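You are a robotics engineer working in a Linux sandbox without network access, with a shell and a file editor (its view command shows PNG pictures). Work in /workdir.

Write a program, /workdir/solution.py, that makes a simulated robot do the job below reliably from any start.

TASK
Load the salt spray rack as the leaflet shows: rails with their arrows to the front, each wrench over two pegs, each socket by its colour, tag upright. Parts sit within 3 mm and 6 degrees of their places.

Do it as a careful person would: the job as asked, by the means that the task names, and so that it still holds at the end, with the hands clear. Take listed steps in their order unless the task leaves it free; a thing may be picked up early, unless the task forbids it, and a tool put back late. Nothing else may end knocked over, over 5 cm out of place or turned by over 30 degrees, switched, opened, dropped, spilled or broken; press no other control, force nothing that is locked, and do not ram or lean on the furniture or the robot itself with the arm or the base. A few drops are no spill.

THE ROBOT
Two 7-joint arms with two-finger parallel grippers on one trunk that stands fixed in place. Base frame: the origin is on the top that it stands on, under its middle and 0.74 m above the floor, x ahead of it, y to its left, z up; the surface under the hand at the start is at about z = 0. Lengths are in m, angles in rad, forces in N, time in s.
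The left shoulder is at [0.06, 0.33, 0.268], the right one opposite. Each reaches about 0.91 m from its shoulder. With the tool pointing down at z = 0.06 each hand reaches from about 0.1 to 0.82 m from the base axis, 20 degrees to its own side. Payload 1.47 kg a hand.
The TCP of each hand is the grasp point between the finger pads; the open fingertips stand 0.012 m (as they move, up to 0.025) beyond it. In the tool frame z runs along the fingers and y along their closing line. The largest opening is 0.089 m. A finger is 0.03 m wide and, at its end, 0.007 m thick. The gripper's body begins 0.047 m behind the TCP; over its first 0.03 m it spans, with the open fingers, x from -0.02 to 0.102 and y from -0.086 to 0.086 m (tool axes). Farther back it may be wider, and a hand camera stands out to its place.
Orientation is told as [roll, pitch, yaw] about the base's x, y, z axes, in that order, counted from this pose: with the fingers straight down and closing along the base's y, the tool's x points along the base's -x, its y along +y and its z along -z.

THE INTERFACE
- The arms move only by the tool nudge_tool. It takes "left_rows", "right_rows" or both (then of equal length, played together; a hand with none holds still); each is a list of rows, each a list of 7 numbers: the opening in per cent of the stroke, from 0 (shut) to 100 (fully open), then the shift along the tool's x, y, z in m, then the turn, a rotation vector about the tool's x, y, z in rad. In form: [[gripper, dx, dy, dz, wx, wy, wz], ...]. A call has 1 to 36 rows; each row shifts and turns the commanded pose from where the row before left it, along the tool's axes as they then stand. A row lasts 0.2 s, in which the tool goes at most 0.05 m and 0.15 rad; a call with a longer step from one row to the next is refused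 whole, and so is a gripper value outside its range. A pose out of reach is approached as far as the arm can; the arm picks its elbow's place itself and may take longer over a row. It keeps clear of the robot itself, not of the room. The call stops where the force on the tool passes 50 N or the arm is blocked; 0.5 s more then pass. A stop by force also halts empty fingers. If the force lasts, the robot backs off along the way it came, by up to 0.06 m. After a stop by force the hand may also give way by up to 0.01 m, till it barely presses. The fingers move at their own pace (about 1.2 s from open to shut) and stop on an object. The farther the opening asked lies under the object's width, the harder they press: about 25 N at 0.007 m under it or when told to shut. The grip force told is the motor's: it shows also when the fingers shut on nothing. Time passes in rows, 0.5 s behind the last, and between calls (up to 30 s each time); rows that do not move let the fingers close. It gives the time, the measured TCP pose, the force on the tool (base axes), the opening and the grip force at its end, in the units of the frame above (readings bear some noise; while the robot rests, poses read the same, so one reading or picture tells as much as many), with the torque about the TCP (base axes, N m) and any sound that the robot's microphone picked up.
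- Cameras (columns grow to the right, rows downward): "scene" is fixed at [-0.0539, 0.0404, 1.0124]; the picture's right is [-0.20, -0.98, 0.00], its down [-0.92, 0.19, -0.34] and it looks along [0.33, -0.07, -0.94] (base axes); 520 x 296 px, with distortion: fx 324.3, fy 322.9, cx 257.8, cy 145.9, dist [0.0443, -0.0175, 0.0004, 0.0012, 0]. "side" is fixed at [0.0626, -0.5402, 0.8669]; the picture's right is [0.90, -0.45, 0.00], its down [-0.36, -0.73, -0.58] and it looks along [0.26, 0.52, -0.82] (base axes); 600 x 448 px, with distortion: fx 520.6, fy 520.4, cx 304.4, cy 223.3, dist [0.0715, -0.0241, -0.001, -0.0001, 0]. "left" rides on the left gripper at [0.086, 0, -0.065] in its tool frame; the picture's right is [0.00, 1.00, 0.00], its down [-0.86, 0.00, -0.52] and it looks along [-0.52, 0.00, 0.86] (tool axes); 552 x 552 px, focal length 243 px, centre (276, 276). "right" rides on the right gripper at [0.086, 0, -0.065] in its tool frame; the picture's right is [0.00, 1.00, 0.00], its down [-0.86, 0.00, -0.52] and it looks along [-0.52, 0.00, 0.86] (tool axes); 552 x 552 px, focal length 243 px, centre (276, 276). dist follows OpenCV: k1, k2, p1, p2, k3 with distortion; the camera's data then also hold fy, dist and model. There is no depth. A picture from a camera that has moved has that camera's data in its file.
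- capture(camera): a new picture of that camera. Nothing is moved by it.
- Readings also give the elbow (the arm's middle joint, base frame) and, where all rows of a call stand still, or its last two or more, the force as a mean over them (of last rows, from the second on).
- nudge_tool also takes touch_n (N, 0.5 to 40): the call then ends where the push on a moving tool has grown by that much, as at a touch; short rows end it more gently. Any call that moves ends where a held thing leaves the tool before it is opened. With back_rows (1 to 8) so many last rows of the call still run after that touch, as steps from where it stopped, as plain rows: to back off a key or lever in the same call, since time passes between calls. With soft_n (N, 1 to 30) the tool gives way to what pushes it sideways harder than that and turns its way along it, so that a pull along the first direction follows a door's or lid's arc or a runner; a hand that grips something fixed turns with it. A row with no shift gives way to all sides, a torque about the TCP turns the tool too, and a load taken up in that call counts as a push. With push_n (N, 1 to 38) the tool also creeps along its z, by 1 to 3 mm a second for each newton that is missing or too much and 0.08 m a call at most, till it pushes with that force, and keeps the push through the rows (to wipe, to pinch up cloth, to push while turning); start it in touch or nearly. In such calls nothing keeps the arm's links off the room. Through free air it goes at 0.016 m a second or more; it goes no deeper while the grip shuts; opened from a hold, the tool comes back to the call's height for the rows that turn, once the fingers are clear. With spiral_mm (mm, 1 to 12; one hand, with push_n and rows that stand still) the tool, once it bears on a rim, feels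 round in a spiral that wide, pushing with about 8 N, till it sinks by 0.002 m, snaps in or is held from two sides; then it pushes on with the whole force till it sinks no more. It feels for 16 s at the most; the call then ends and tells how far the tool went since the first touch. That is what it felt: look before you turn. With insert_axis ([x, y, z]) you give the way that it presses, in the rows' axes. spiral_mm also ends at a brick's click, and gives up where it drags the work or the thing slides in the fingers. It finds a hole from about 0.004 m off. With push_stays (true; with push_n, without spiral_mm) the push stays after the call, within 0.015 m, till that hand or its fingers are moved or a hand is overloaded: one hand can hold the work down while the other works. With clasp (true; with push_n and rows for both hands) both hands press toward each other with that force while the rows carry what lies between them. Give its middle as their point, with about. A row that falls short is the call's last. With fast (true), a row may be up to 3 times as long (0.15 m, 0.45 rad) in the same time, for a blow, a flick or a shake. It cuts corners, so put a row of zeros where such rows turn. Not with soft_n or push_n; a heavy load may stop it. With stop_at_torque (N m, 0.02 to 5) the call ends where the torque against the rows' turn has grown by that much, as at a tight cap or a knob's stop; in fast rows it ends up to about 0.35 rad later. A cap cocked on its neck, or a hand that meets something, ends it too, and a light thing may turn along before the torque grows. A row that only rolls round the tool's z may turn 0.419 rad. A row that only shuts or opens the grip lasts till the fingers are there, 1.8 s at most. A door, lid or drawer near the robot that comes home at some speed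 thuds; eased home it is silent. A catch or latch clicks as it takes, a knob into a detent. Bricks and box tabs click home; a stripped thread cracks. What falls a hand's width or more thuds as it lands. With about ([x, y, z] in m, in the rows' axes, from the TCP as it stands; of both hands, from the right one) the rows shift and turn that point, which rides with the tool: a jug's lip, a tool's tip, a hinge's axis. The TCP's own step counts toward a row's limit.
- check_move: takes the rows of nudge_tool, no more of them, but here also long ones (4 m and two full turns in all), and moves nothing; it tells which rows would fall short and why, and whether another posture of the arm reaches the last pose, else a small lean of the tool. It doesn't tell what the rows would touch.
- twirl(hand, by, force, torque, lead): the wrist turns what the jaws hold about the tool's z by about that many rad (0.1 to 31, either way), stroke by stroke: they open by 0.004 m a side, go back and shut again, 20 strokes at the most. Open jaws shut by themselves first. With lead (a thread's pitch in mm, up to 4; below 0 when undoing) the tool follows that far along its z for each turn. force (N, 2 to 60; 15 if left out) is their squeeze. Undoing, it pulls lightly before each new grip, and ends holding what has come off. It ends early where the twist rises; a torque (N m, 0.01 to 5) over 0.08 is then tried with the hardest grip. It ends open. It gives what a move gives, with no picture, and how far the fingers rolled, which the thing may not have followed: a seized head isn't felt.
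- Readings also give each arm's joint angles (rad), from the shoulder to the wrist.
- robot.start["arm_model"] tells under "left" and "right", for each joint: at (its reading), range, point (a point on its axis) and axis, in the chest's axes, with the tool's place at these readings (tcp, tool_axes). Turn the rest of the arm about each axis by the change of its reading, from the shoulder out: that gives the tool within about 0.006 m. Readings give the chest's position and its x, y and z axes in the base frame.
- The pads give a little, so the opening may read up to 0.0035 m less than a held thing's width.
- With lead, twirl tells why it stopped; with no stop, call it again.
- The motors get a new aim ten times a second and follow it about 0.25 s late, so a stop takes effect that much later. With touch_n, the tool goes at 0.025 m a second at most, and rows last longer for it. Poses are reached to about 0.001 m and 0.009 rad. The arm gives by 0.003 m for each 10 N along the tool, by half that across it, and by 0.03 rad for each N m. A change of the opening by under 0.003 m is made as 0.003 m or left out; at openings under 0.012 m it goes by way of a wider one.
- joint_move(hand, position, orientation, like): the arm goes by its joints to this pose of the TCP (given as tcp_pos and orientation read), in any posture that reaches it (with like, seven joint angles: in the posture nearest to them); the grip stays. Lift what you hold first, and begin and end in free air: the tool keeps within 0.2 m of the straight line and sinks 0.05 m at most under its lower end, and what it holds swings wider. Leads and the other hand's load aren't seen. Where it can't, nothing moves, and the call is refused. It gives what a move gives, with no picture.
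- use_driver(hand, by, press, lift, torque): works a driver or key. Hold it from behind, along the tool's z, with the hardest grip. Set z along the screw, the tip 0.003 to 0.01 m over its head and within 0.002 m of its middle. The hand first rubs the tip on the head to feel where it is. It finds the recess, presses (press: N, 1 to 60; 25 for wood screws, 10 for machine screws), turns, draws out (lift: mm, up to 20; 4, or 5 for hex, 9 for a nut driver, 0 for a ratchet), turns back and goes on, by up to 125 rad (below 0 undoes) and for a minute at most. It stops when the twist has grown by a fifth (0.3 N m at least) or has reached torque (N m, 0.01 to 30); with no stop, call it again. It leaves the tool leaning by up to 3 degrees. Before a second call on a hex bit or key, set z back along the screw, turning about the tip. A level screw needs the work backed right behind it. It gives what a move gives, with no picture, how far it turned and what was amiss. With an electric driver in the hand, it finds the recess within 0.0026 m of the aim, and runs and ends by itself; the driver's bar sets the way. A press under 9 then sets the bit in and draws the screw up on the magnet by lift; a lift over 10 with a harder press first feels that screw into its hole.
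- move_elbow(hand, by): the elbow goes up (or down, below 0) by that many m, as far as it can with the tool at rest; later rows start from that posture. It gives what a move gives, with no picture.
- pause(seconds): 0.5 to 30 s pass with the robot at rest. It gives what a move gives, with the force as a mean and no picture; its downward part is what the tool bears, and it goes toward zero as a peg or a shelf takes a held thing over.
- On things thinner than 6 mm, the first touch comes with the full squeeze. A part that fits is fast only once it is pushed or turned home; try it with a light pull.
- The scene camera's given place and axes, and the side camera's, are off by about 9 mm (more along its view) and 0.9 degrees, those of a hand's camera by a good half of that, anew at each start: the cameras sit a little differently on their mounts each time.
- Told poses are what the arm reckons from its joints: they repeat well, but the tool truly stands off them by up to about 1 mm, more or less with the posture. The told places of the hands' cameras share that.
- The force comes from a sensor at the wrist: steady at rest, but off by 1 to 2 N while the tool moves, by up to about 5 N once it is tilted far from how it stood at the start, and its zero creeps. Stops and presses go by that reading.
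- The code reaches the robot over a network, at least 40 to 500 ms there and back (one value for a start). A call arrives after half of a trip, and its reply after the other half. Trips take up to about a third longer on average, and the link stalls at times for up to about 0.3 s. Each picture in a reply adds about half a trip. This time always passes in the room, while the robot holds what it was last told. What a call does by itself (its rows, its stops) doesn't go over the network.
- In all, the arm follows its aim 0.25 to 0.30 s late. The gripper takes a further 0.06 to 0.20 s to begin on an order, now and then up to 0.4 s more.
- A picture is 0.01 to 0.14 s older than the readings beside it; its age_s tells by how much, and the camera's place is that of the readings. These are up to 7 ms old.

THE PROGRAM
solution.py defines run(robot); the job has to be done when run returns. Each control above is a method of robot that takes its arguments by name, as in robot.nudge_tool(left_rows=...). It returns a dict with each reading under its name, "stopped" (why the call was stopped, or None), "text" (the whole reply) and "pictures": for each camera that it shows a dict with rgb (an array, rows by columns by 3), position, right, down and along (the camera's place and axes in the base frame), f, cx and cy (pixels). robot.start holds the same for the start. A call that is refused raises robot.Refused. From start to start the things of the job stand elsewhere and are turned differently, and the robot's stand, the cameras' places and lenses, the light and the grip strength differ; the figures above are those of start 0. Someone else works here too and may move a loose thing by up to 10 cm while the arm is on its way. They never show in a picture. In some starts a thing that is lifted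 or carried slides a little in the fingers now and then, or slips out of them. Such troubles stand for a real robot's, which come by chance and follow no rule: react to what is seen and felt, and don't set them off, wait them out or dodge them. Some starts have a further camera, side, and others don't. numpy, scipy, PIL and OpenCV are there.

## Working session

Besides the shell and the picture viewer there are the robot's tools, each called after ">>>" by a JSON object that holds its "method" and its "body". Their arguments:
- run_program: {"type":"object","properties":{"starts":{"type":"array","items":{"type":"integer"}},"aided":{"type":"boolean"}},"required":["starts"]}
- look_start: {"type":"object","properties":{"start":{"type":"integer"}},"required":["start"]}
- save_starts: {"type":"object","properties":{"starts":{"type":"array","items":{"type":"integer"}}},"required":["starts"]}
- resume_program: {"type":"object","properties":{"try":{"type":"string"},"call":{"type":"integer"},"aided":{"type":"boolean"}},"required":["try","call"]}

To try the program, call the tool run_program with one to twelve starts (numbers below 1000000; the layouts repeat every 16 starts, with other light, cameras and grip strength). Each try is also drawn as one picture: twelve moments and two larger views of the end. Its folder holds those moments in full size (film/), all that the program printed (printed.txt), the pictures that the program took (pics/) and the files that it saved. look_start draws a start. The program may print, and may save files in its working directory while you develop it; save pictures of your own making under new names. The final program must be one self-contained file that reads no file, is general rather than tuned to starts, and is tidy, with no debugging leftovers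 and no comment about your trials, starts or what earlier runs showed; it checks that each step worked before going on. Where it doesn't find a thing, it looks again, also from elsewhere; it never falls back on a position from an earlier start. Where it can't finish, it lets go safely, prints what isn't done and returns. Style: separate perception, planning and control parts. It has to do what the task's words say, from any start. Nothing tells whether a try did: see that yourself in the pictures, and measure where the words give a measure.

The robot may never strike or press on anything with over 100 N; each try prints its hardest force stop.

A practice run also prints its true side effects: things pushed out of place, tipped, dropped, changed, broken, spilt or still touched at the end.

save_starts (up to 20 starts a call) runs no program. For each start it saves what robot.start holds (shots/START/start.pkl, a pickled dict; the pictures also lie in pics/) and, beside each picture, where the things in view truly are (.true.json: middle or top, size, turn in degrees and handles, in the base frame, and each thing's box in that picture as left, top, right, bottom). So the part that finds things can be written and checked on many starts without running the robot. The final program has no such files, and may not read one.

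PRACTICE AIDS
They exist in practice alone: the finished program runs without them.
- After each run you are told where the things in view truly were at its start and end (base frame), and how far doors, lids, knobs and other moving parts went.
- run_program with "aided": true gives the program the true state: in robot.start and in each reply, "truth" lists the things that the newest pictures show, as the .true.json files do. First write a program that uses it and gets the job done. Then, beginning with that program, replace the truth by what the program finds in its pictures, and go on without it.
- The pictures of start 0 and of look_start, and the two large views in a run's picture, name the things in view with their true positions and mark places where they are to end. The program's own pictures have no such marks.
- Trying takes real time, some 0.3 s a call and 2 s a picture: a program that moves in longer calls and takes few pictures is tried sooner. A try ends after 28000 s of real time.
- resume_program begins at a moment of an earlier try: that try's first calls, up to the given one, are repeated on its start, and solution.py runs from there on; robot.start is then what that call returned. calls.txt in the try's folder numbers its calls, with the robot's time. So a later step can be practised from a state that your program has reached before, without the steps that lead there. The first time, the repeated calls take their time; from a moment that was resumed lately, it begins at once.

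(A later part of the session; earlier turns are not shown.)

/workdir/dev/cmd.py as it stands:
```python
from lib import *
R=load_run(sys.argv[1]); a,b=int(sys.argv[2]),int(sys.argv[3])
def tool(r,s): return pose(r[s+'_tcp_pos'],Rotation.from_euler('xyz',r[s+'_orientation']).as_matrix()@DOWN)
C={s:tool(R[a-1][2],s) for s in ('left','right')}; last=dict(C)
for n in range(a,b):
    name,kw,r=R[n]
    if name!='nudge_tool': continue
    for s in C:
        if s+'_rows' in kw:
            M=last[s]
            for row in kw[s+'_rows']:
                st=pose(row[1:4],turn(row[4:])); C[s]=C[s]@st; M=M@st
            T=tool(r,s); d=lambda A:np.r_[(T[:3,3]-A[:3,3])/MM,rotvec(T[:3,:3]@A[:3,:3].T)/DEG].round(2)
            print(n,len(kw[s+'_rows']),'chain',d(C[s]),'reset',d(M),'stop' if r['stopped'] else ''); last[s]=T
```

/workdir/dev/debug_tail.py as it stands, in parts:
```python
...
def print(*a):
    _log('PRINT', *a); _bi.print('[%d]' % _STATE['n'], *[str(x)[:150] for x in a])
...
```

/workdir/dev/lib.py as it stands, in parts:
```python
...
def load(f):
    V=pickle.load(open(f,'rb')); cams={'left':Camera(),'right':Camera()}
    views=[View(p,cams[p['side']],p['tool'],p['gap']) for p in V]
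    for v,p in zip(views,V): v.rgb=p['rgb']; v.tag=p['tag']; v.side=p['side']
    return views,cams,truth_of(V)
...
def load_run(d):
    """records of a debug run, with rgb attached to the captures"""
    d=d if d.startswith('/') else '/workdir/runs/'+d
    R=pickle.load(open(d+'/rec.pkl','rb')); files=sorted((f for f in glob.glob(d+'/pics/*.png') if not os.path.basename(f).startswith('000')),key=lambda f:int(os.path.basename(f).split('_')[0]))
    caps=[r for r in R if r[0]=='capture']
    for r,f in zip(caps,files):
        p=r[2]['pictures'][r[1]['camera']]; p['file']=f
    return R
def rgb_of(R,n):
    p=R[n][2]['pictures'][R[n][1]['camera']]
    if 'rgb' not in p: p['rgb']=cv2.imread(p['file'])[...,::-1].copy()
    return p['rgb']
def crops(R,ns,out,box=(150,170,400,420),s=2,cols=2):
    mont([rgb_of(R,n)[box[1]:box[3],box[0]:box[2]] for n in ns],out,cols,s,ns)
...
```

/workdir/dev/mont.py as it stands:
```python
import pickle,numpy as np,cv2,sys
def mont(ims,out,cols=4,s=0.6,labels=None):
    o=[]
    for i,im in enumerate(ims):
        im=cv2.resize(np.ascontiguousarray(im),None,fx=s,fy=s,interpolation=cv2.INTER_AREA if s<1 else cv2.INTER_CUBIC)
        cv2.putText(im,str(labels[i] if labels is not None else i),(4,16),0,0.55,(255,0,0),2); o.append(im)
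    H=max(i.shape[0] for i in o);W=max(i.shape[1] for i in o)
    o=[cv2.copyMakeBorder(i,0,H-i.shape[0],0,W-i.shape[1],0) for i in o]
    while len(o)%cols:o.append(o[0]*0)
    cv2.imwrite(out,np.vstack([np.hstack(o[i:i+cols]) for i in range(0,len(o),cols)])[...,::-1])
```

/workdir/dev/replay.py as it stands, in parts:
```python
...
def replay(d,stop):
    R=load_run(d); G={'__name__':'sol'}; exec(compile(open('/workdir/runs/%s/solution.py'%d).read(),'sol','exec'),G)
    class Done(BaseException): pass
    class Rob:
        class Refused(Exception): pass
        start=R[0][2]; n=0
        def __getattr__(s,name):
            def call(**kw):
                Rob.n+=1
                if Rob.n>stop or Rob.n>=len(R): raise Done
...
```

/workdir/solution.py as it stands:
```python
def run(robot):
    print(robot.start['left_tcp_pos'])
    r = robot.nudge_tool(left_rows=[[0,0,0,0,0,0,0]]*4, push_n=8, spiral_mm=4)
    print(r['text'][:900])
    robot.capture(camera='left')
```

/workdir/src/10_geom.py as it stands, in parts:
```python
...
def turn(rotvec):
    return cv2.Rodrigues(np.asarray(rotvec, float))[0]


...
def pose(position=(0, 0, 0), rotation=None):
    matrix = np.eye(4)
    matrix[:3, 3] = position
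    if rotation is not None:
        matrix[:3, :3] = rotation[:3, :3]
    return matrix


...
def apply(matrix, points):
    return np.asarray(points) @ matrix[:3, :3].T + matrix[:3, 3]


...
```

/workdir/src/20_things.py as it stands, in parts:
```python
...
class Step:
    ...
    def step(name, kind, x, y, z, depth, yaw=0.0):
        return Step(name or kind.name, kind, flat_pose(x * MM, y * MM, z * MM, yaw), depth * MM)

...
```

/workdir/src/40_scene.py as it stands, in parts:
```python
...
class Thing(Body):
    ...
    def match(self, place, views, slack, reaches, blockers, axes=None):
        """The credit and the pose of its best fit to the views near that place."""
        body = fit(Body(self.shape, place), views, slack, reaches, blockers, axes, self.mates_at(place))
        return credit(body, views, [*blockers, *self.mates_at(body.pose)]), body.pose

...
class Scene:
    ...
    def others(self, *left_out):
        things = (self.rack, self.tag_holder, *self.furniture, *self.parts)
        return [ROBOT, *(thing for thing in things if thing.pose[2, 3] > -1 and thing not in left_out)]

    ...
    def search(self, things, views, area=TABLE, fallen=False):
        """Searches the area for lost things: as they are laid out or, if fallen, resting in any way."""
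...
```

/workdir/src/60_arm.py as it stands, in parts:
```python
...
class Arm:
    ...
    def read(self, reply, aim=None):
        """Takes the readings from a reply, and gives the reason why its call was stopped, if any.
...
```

>>> {"method": "resume_program", "body": {"try": "013_start4", "call": 389}}

```text
start 4: the program ran to its end; ended at 903 s after 2 calls; force stops 0; side effects: sr tag is still touched; picture: runs/014_start4/film.png
truly, at the start (base frame, m): rack base middle [0.319, -0.079, 0.017], turned -174.0 degrees; peg rail middle [0.559, 0.055, 0.018], turned -62.0 degrees; peg rail middle [0.449, 0.147, 0.018], turned -102.0 degrees; silver ring wrench middle [0.258, -0.359, 0.017], turned 0.0 degrees; silver test socket middle [0.267, 0.177, 0.019], turned -102.0 degrees; black ring wrench middle [0.259, -0.279, 0.017], turned 0.0 degrees; black test socket middle [0.323, 0.087, 0.019], turned -93.0 degrees; gold ring wrench middle [0.258, -0.399, 0.017], turned 0.0 degrees; gold test socket middle [0.266, 0.098, 0.019], turned -127.0 degrees; blue ring wrench middle [0.259, -0.319, 0.017], turned 0.0 degrees; blue test socket middle [0.322, 0.136, 0.019], turned 3.0 degrees; collector tube middle [0.091, 0.143, 0.038], turned -17.0 degrees; fog funnel middle [0.17, 0.15, 0.023], turned -23.0 degrees; batch tag middle [0.49, 0.23, 0.029], turned -61.0 degrees; stem thermometer middle [0.337, -0.55, 0.069], turned -90.0 degrees; air pipe middle [0.395, -0.55, 0.077], turned -90.0 degrees
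truly, at the end (base frame, m): rack base middle [0.319, -0.079, 0.017], turned -174.0 degrees; peg rail middle [0.24, -0.051, 0.032], turned 22.0 degrees; peg rail middle [0.39, -0.036, 0.032], turned 169.0 degrees; silver ring wrench middle [0.31, 0.009, 0.041], turned -174.0 degrees; silver test socket middle [0.439, -0.152, 0.033], turned -114.0 degrees; black ring wrench middle [0.314, -0.025, 0.04], turned -175.0 degrees; black test socket middle [0.391, -0.157, 0.033], turned -123.0 degrees; gold ring wrench middle [0.317, -0.061, 0.04], turned -175.0 degrees; gold test socket middle [0.344, -0.161, 0.033], turned -110.0 degrees; blue ring wrench middle [0.321, -0.095, 0.047], turned -174.0 degrees; blue test socket middle [0.296, -0.166, 0.033], turned 6.0 degrees; collector tube middle [0.091, 0.143, 0.038], turned -17.0 degrees; fog funnel middle [0.17, 0.15, 0.023], turned -23.0 degrees; batch tag middle [0.432, -0.088, 0.037], turned 5.0 degrees; leaflet middle [0.627, -0.22, 0.133], turned -90.0 degrees; stem thermometer middle [0.337, -0.55, 0.069], turned -90.0 degrees
[0.4341, -0.088, 0.0718]
time_s: 902.4
left_tcp_pos: [0.4325, -0.0889, 0.0601]
left_orientation: [-0.007, 0.001, -3.047]
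left_wrist_force: [1.3, 0.5, 0.4]
left_mean force: [-0.13, 1.96, 6.29]
left_wrist_torque: [-0.01, 0.02, 0.01]
left_finger_gap: 0.004
left_grip_force: 19.7
left_joint angles: [0.504, 0.552, 0.382, 1.841, -0.283, 0.806, 1.127]
left_elbow: [0.221, 0.219, 0.4922]
right_tcp_pos: [0.3205, -0.5197, 0.3601]
right_orientation: [0.0, 0.002, -1.571]
right_wrist_force: [-0.4, 0.0, -0.3]
right_mean force: [-0.29, 0.07, -0.29]
right_wrist_torque: [0.0, -0.06, -0.01]
right_finger_gap: 0.0888
right_grip_force: 0.0
right_joint angles: [0.29, -0.691, -0.609, 2.124, -0.372, 1.613, -1.789]
right_elbow: [-0.0791, -0.4029, 0.521]
left joints allow a turn about the tool's z of: [4.538, -2.618]
the left tool went since the first touch: [-0.0022, 0.0, -0.0115]
chest position: [-0.0001, -0.0, 0.2681]
chest axes: [[1.0,
```

```bash
cd /workdir/dev && python3 cmd.py 013_start4 383 405
```

```text
Traceback (most recent call last):
  File "/workdir/dev/cmd.py", line 4, in <module>
    C={s:tool(R[a-1][2],s) for s in ('left','right')}; last=dict(C)
         ~~~~^^^^^^^^^^^^^
  File "/workdir/dev/cmd.py", line 3, in tool
    def tool(r,s): return pose(r[s+'_tcp_pos'],Rotation.from_euler('xyz',r[s+'_orientation']).as_matrix()@DOWN)
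                               ~^^^^^^^^^^^^^^
KeyError: 'left_tcp_pos'
```

```bash
cd /workdir/dev && cat > a.py <<'E'
from lib import *
ims=[];lab=[]
for d in ('013_start0','013_start2','013_start5'):
    R=load_run(d)
    import re
    L=open('/workdir/runs/%s/log.txt'%d).read()
    m=re.search(r'begin .*\] \[(.*)\]',L); v=np.array(m.group(1).split(),float); rack=pose(v[:3]*MM,turn(v[3:]*DEG))
    n0=int(re.findall(r'\[(\d+) [\d.]+\] let go tag',L)[-1])
    P=apply(rack,(*np.array(SLOT)*MM,0.045)); C=[]
    for n in range(n0,len(R)):
        if R[n][0]!='capture': continue
        p=R[n][2]['pictures'][R[n][1]['camera']]
        A=np.c_[p['right'],p['down'],p['along']]; l=(P-p['position'])@A
        if l[2]<0.03: continue
        uv=l[:2]/l[2]*243+276
        side=(np.array(p['position'])-P)@rack[:3,1]
        if (uv>35).all() and (uv<517).all() and uv[1]<430: C.append((abs(side)/np.linalg.norm(l)**2,side,n,uv.astype(int)))
    for sg in (1,-1):
        for c in sorted([c for c in C if c[1]*sg>0],key=lambda c:-c[0])[:2]:
            u,v=c[3]; ims.append(rgb_of(R,c[2])[v-35:v+35,u-35:u+35]); lab.append('%s %d %+d'%(d[-1],c[2],sg))
mont(ims,'/workdir/v/a.png',4,4,lab)
E
OMP_NUM_THREADS=1 python3 a.py
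```

```text
(no output)
```

View /workdir/v/a.png

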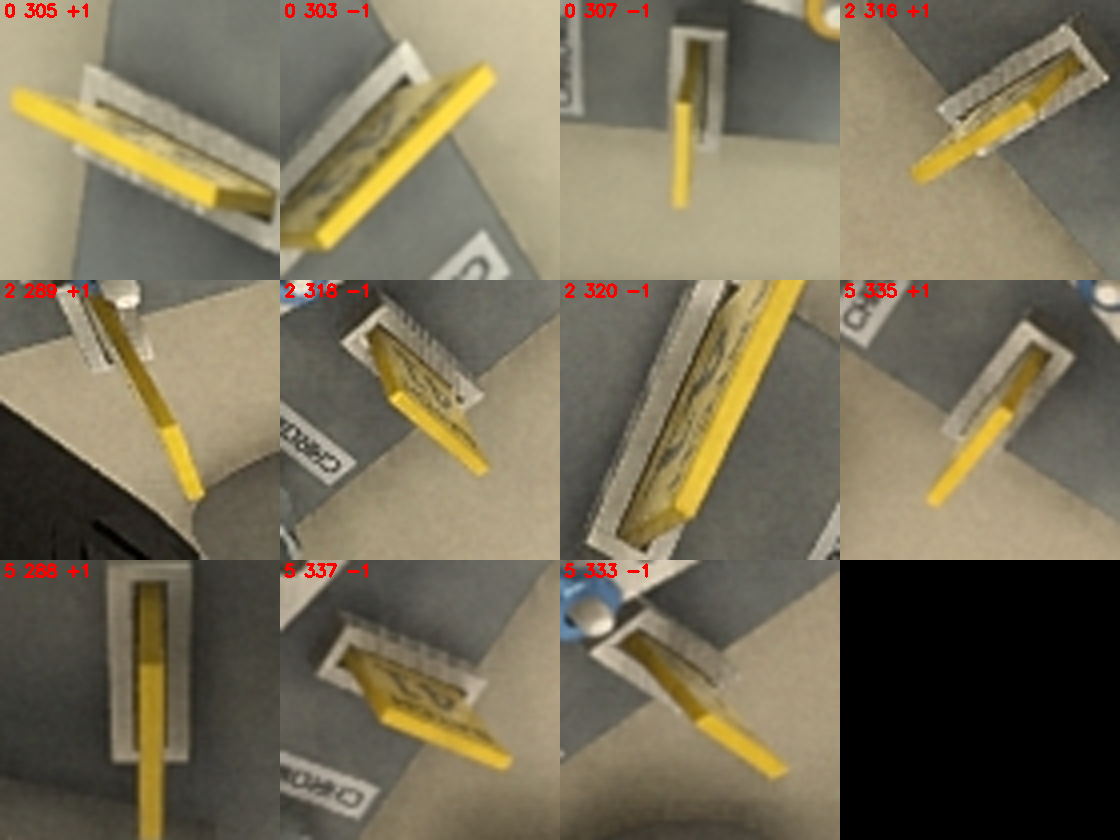

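```bash
cd /workdir && for d in runs/012_* runs/013_*; do echo "$d: $(grep -c . $d/printed.txt) $(grep -h -E 'Trying|slip' $d/printed.txt | cut -c1-90 | uniq -f1 | head -8 | tr '\n' '|')"; done; ls dev/cases; grep -h "hold True" runs/013_*/log.txt | awk '{gsub(/[\[\]]/," "); if ($7>1.5||$7<-1.5||$5>1||$5<-1) print}' | head
```

```text
runs/012_start0: 10 [62] Trying again: the fingers did not close on the rail.|[154] Trying again: the gold wrench did not go onto its place.|[367] Trying again: the tag is not seen in the hand.|[375] Trying again: no way was found to take the tag to its place.|
runs/012_start1: 6 [200] Trying again: the fingers did not close on the silver socket.|[216] Trying again: the right hand was stopped: stopped in row 5 (right hand): the held th|[233] Trying again: no way was found to take the silver socket to its place.|
runs/012_start21: 6 [244] Trying again: the right hand was stopped: stopped in row 5 (right hand): the held th|[307] Trying again: the tag is not seen in the hand.|[425] Trying again: the tag did not go onto its place.|
runs/012_start3: 8 [110] Trying again: the right hand was stopped: stopped in row 7 (right hand): the held th|[118] Trying again: no way was found to take the gold wrench to its place.|
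runs/013_start0: 1 
runs/013_start2: 2 [158] Trying again: the silver socket is no longer where it was.|
runs/013_start4: 12 [102] Trying again: the blue wrench did not go onto its place.|[404] Trying again: the tag did not go onto its place.|[435] Trying again: the tag was not found.|
runs/013_start5: 3 [38] Trying again: the rail is no longer where it was.|[98] Trying again: the part has slipped out of the right hand.|
runs/013_start6: 2 [204] Trying again: the gold socket is no longer where it was.|
runs/013_start7: 4 [40] Trying again: the rail is no longer where it was.|[188] Trying again: the rack is no longer where it was.|
012_start0_162.pkl
012_start0_375.pkl
012_start0_69.pkl
012_start1_207.pkl
012_start1_224.pkl
012_start1_233.pkl
012_start21_252.pkl
012_start21_315.pkl
012_start21_352.pkl
012_start21_384.pkl
012_start3_118.pkl
carry_012_start0.pkl
carry_012_start1.pkl
carry_012_start21.pkl
carry_012_start3.pkl
 130 322.1     hold True   1.1   0.41 -0.09  0.   -0.08  0.11  0.85
 46 129.4     hold True  -1.04 -0.53  0.43  0.    0.09 -0.06  0.81
 66 169.6     hold True   0.41 -0.12  2.91 -0.    2.44  0.09  0.48
 86 213.2     hold True   2.18  0.2  -0.46 -0.    0.04  0.16  0.57
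 128 310.9     hold True   1.42  0.02 -0.55 -0.   -0.08  0.22  0.59
 172 414.6     hold True   1.48  0.04 -0.26 -0.    0.01  0.11  0.57
 216 515.7     hold True   1.51 -0.2  -0.22  0.    0.18  0.1   0.58
 240 568.1     hold True  1.92 0.33 2.44 0.   0.43 0.07  0.57
 262 626.3     hold True   1.13 -0.22 -0.46 -0.   -0.01  0.13  0.72
 282 673.3     hold True   2.35  0.25  4.2  -0.    1.22  0.1   0.56
```

```bash
cd /workdir && grep -E "^\[(18[0-9]|19[0-9]) " runs/013_start7/log.txt | cut -c1-150 | head -24; echo; grep -E "blue wrench" runs/013_start4/log.txt | tail -6 | cut -c1-150; echo; grep -h "match rack" runs/013_*/log.txt | awk '{print $5}' | sort -n | awk '{a[NR]=$1} END{print NR, a[1],a[int(NR*.02)],a[int(NR*.1)],a[int(NR*.5)],a[NR]}'; cd dev; cat > a.py <<'E'
from lib import *
R=load_run('013_start7')
ns=[n for n in range(178,189) if R[n][0]=='capture']
crops(R,ns[-3:],'/workdir/v/a.png',box=(0,0,552,480),s=0.9,cols=3)
E
python3 a.py
```

```text
[180 467.3]    path left  err [-0.08 -0.24  0.3   0.07  0.21 -0.13] gap 38.5
[182 469.0]    match silver socket 0.46 2 [-1.41  0.39 -0.    0.02  0.02  1.31]
[182 469.0] picked silver socket gap 23.5 [   5.75    0.38   42.61  118.01 -120.14  -15.51]
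[186 476.8]    hold True [-0.08 -0.35 -0.48 -0.   -0.13 -0.02] 0.65
[186 476.8]    match rack 0.70 3 [-0.53  0.63 -0.19 -0.05  0.03  0.22]
[188 481.4]    hold True [ 0.  -0.1  0.   0.  -0.  -0. ] 0.64
[188 481.4]    match rack 0.31 3 [ 0.25  0.09 -0.07 -0.   -0.1  -0.09]
[188 481.4]    match rack 0.31 5 [ 0.26  0.08 -0.07 -0.01 -0.1  -0.09]
[188 481.4] PRINT Trying again: the rack is no longer where it was.
[192 496.0]    path left STOP err [ 0.02 -0.88 46.3  -0.01  0.02 -0.06] gap 23.5
[192 496.0]    lower left 42.3

[208 498.9]    match blue wrench 0.65 3 [ 0.08 -0.23  0.34  0.04  0.22 -0.01]
[212 505.1]    match blue wrench 0.49 2 [-0.34 -0.51  0.11 -0.    0.03  0.21]
[212 505.1] picked blue wrench gap 8.9 [  -0.15    0.41   23.07 -178.28    0.18   23.37]
[227 536.4]    match blue wrench 0.49 3 [ 0.26  0.36 -0.07 -0.07 -0.86  0.2 ]
[227 536.4]    match blue wrench 0.49 5 [ 0.27  0.34 -0.08 -0.1  -0.92  0.23]
[227 536.4] let go blue wrench [-0.31 -0.31 -0.08  0.19  0.9   0.23]

275 0.28 0.38 0.56 0.74 0.86
```

View /workdir/v/a.png

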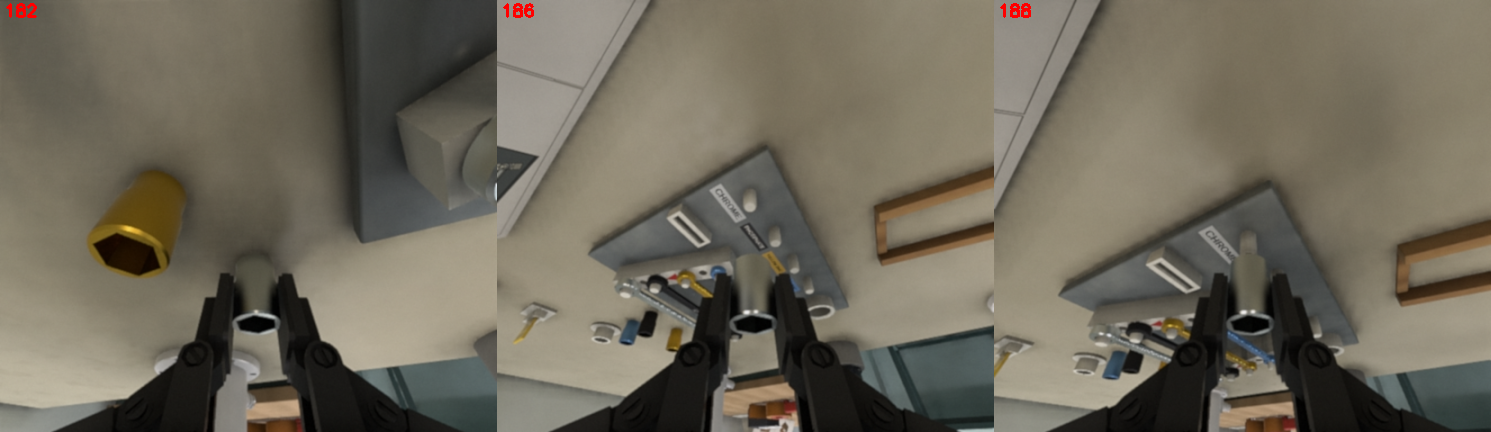

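```bash
cd /workdir/dev && cat > a.py <<'E'
from lib import *
def tool(r,s): return pose(r[s+'_tcp_pos'],Rotation.from_euler('xyz',r[s+'_orientation']).as_matrix()@DOWN)
D=[];E=[]
for d in glob.glob('/workdir/runs/013_*'):
    R=pickle.load(open(d+'/rec.pkl','rb')); last={s:tool(R[0][2],s) for s in ('left','right')}; prev=None
    for n,(name,kw,r) in enumerate(R):
        if name=='joint_move' and not isinstance(r,str): last[kw['hand']]=tool(r,kw['hand']); prev=None
        if name!='nudge_tool': continue
        s=[s for s in last if s+'_rows' in kw][0]; M=last[s]
        for row in kw[s+'_rows']: M=M@pose(row[1:4],turn(row[4:]))
        T=tool(r,s); step=(M[:3,3]-last[s][:3,3])/MM; e=(T[:3,3]-M[:3,3])/MM; last[s]=T
        down=step[2]<-3 and np.hypot(*step[:2])<3
        if down and prev is not None: D.append([*step,*e,bool(r['stopped'])])
        if down and prev is None: E.append([*step,*e,bool(r['stopped'])])
        prev=1 if step[2]<-3 and not r['stopped'] else None
for A in (np.array(D),np.array(E)):
  for st in (0,1):
    B=A[A[:,6]==st]
    print(len(B),'stop',st,'lateral step rms',B[:,:2].std(0),'change of error rms',B[:,3:5].std(0), 'slope',np.polyfit(B[:,:2].ravel(),B[:,3:5].ravel(),1))
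  for lo,hi in ((3,8),(8,20),(20,30),(30,60)):
    B=A[(-A[:,2]>lo)&(-A[:,2]<=hi)]
    if len(B): print('  ',lo,hi,len(B),B[:,3:5].std(0),np.abs(B[:,3:5]).max(0))
E
python3 a.py
```

```text
246 stop 0 lateral step rms [0.459 0.392] change of error rms [0.408 0.341] slope [0.079 0.026]
84 stop 1 lateral step rms [0.329 0.346] change of error rms [0.48  0.513] slope [0.08  0.137]
   3 8 82 [0.346 0.272] [0.914 0.792]
   20 30 138 [0.43  0.448] [1.331 1.378]
   30 60 110 [0.459 0.396] [1.297 1.172]
95 stop 0 lateral step rms [0.783 0.558] change of error rms [0.47  0.471] slope [-0.036 -0.018]
16 stop 1 lateral step rms [1.627 0.567] change of error rms [0.333 0.364] slope [-0.066 -0.039]
   3 8 2 [0.14  0.446] [0.4   0.754]
   8 20 2 [0.097 0.028] [0.311 0.205]
   20 30 12 [0.332 0.364] [0.736 0.871]
   30 60 86 [0.467 0.483] [1.299 1.203]
```

```bash
cd /workdir/dev && cat > rp.py <<'E'
"""generic replay: replay(d, hook, stop) ; hook(G) patches the run's own solution"""
import sys,pickle,os,numpy as np,cv2,glob
sys.path.insert(0,'/workdir/dev')
from lib import load_run,rgb_of
class Done(BaseException): pass
def replay(d,hook,stop=10**6):
    R=load_run(d); G={'__name__':'sol'}; exec(compile(open('/workdir/runs/%s/solution.py'%d).read(),'sol','exec'),G)
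    class Rob:
        class Refused(Exception): pass
        start=R[0][2]; n=0
        def __getattr__(s,name):
            def call(**kw):
                Rob.n+=1
                if Rob.n>stop or Rob.n>=len(R): raise Done
                assert R[Rob.n][0]==name,(Rob.n,name,R[Rob.n][0])
                if name=='capture': rgb_of(R,Rob.n)
                if isinstance(R[Rob.n][2],str): raise Rob.Refused(R[Rob.n][2])
                return R[Rob.n][2]
            return call
    G['_STATE']['replay']=1; G['Rob']=Rob; G['R']=R; hook(G)
    try: G['run'](Rob())
    except Done: pass
    return G
E
cat > a.py <<'E'
from rp import *
def hook(G):
    f=G['Scene'].check; MM=1e-3
    def check(s,thing,views,slack=None,least=G['FOUND']):
        if slack is G['SEATED']:
            bl=s.others(thing); a=thing.match(thing.pose,views,slack,G['NEAR'],bl)
            bs=[thing.match(G['raised'](thing.pose,h*MM),views,G['FALLEN'],G['WIDE'],bl) for h in (0,7)]
            print(G['Rob'].n,len(views),thing.kind.name[:8],'%.2f'%a[0],*['%+.2f %s'%(b[0]-a[0],G['_d6'](a[1],b[1],thing.shape.middle)[2:5].round().astype(int)) for b in bs],flush=True)
        return f(s,thing,views,slack,least)
    G['Scene'].check=check
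replay(sys.argv[1],hook,int(sys.argv[2]))
E
export OMP_NUM_THREADS=1; python3 a.py 013_start4 370 > /tmp/a4.txt 2>&1 & python3 a.py 013_start5 1000 > /tmp/a5.txt 2>&1; wait; grep -v Trying /tmp/a4.txt; grep -v Trying /tmp/a5.txt
```

```text
53 1 rail 0.78 -0.00 [1 0 0] -0.00 [1 0 0]
73 1 rail 0.56 +0.01 [ 2  1 -1] +0.00 [ 2  1 -1]
227 1 blue wre 0.49 +0.07 [-7 -3 -4] +0.04 [3 1 3]
247 1 gold wre 0.62 -0.01 [-1  2  0] -0.02 [0 1 0]
269 1 black wr 0.70 +0.01 [1 0 0] +0.01 [1 0 0]
289 1 silver w 0.70 -0.02 [0 3 0] -0.02 [0 3 0]
309 1 silver s 0.57 +0.09 [ 0 -2  1] +0.00 [2 1 0]
329 1 black so 0.53 +0.03 [-2  0  0] +0.02 [-1  0  0]
349 1 gold soc 0.72 +0.03 [-2 -1  1] +0.02 [-1  0  1]
370 1 blue soc 0.72 +0.02 [-2 -1  2] +0.01 [-1 -1  1]
67 1 rail 0.87 +0.00 [0 0 0] +0.00 [0 0 0]
88 1 rail 0.89 -0.00 [0 0 0] -0.00 [0 0 0]
127 1 blue wre 0.72 -0.10 [-5  2  1] +0.02 [-3  3  2]
147 1 gold wre 0.72 -0.01 [-3  3  1] +0.02 [-2  2  1]
167 1 black wr 0.77 +0.03 [ 2  1 -1] +0.03 [ 3  1 -2]
187 1 silver w 0.71 -0.00 [ 0 -1  0] -0.00 [ 0 -1  0]
207 1 silver s 0.62 +0.00 [1 0 0] -0.01 [ 2 -1  0]
227 1 black so 0.59 +0.00 [-1 -1  0] +0.04 [0 0 0]
247 1 gold soc 0.70 +0.02 [-1 -2  2] +0.01 [1 0 0]
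267 1 blue soc 0.70 +0.00 [-1 -2  2] +0.02 [1 0 1]
288 1 tag 0.79 +0.01 [-1  0  0] -0.07 [  7   0 -11]
313 1 tube 0.82 +0.00 [0 0 0] -0.00 [0 0 0]
333 1 funnel 0.84 -0.00 [0 0 0] -0.00 [0 0 0]
339 3 rail 0.76 +0.00 [0 0 0] +0.00 [0 0 0]
339 3 rail 0.79 -0.00 [0 0 0] -0.00 [0 0 0]
339 3 blue wre 0.64 +0.01 [ 0 -5  0] -0.00 [ 1 -3  0]
339 3 gold wre 0.67 +0.01 [ 0 -4  0] +0.01 [ 0 -3  0]
339 3 black wr 0.68 +0.00 [ 0 -1  0] -0.00 [ 0 -1  0]
339 3 silver w 0.60 -0.01 [ 0 -2  0] -0.01 [ 0 -2  0]
339 3 silver s 0.57 +0.00 [0 0 0] +0.00 [0 0 0]
339 3 black so 0.67 +0.00 [1 0 0] +0.00 [1 0 0]
339 3 gold soc 0.74 +0.00 [0 0 0] +0.00 [1 0 0]
339 3 blue soc 0.73 +0.01 [1 0 0] +0.01 [1 0 0]
339 3 tag 0.62 +0.01 [ 0 -2  0] -0.09 [ 1 -7 -7]
339 3 tube 0.52 -0.01 [ 0 -1  1] -0.02 [ 7 -1  1]
339 3 funnel 0.83 -0.00 [0 0 0] +0.00 [0 0 0]
[340] The rack is loaded.
```

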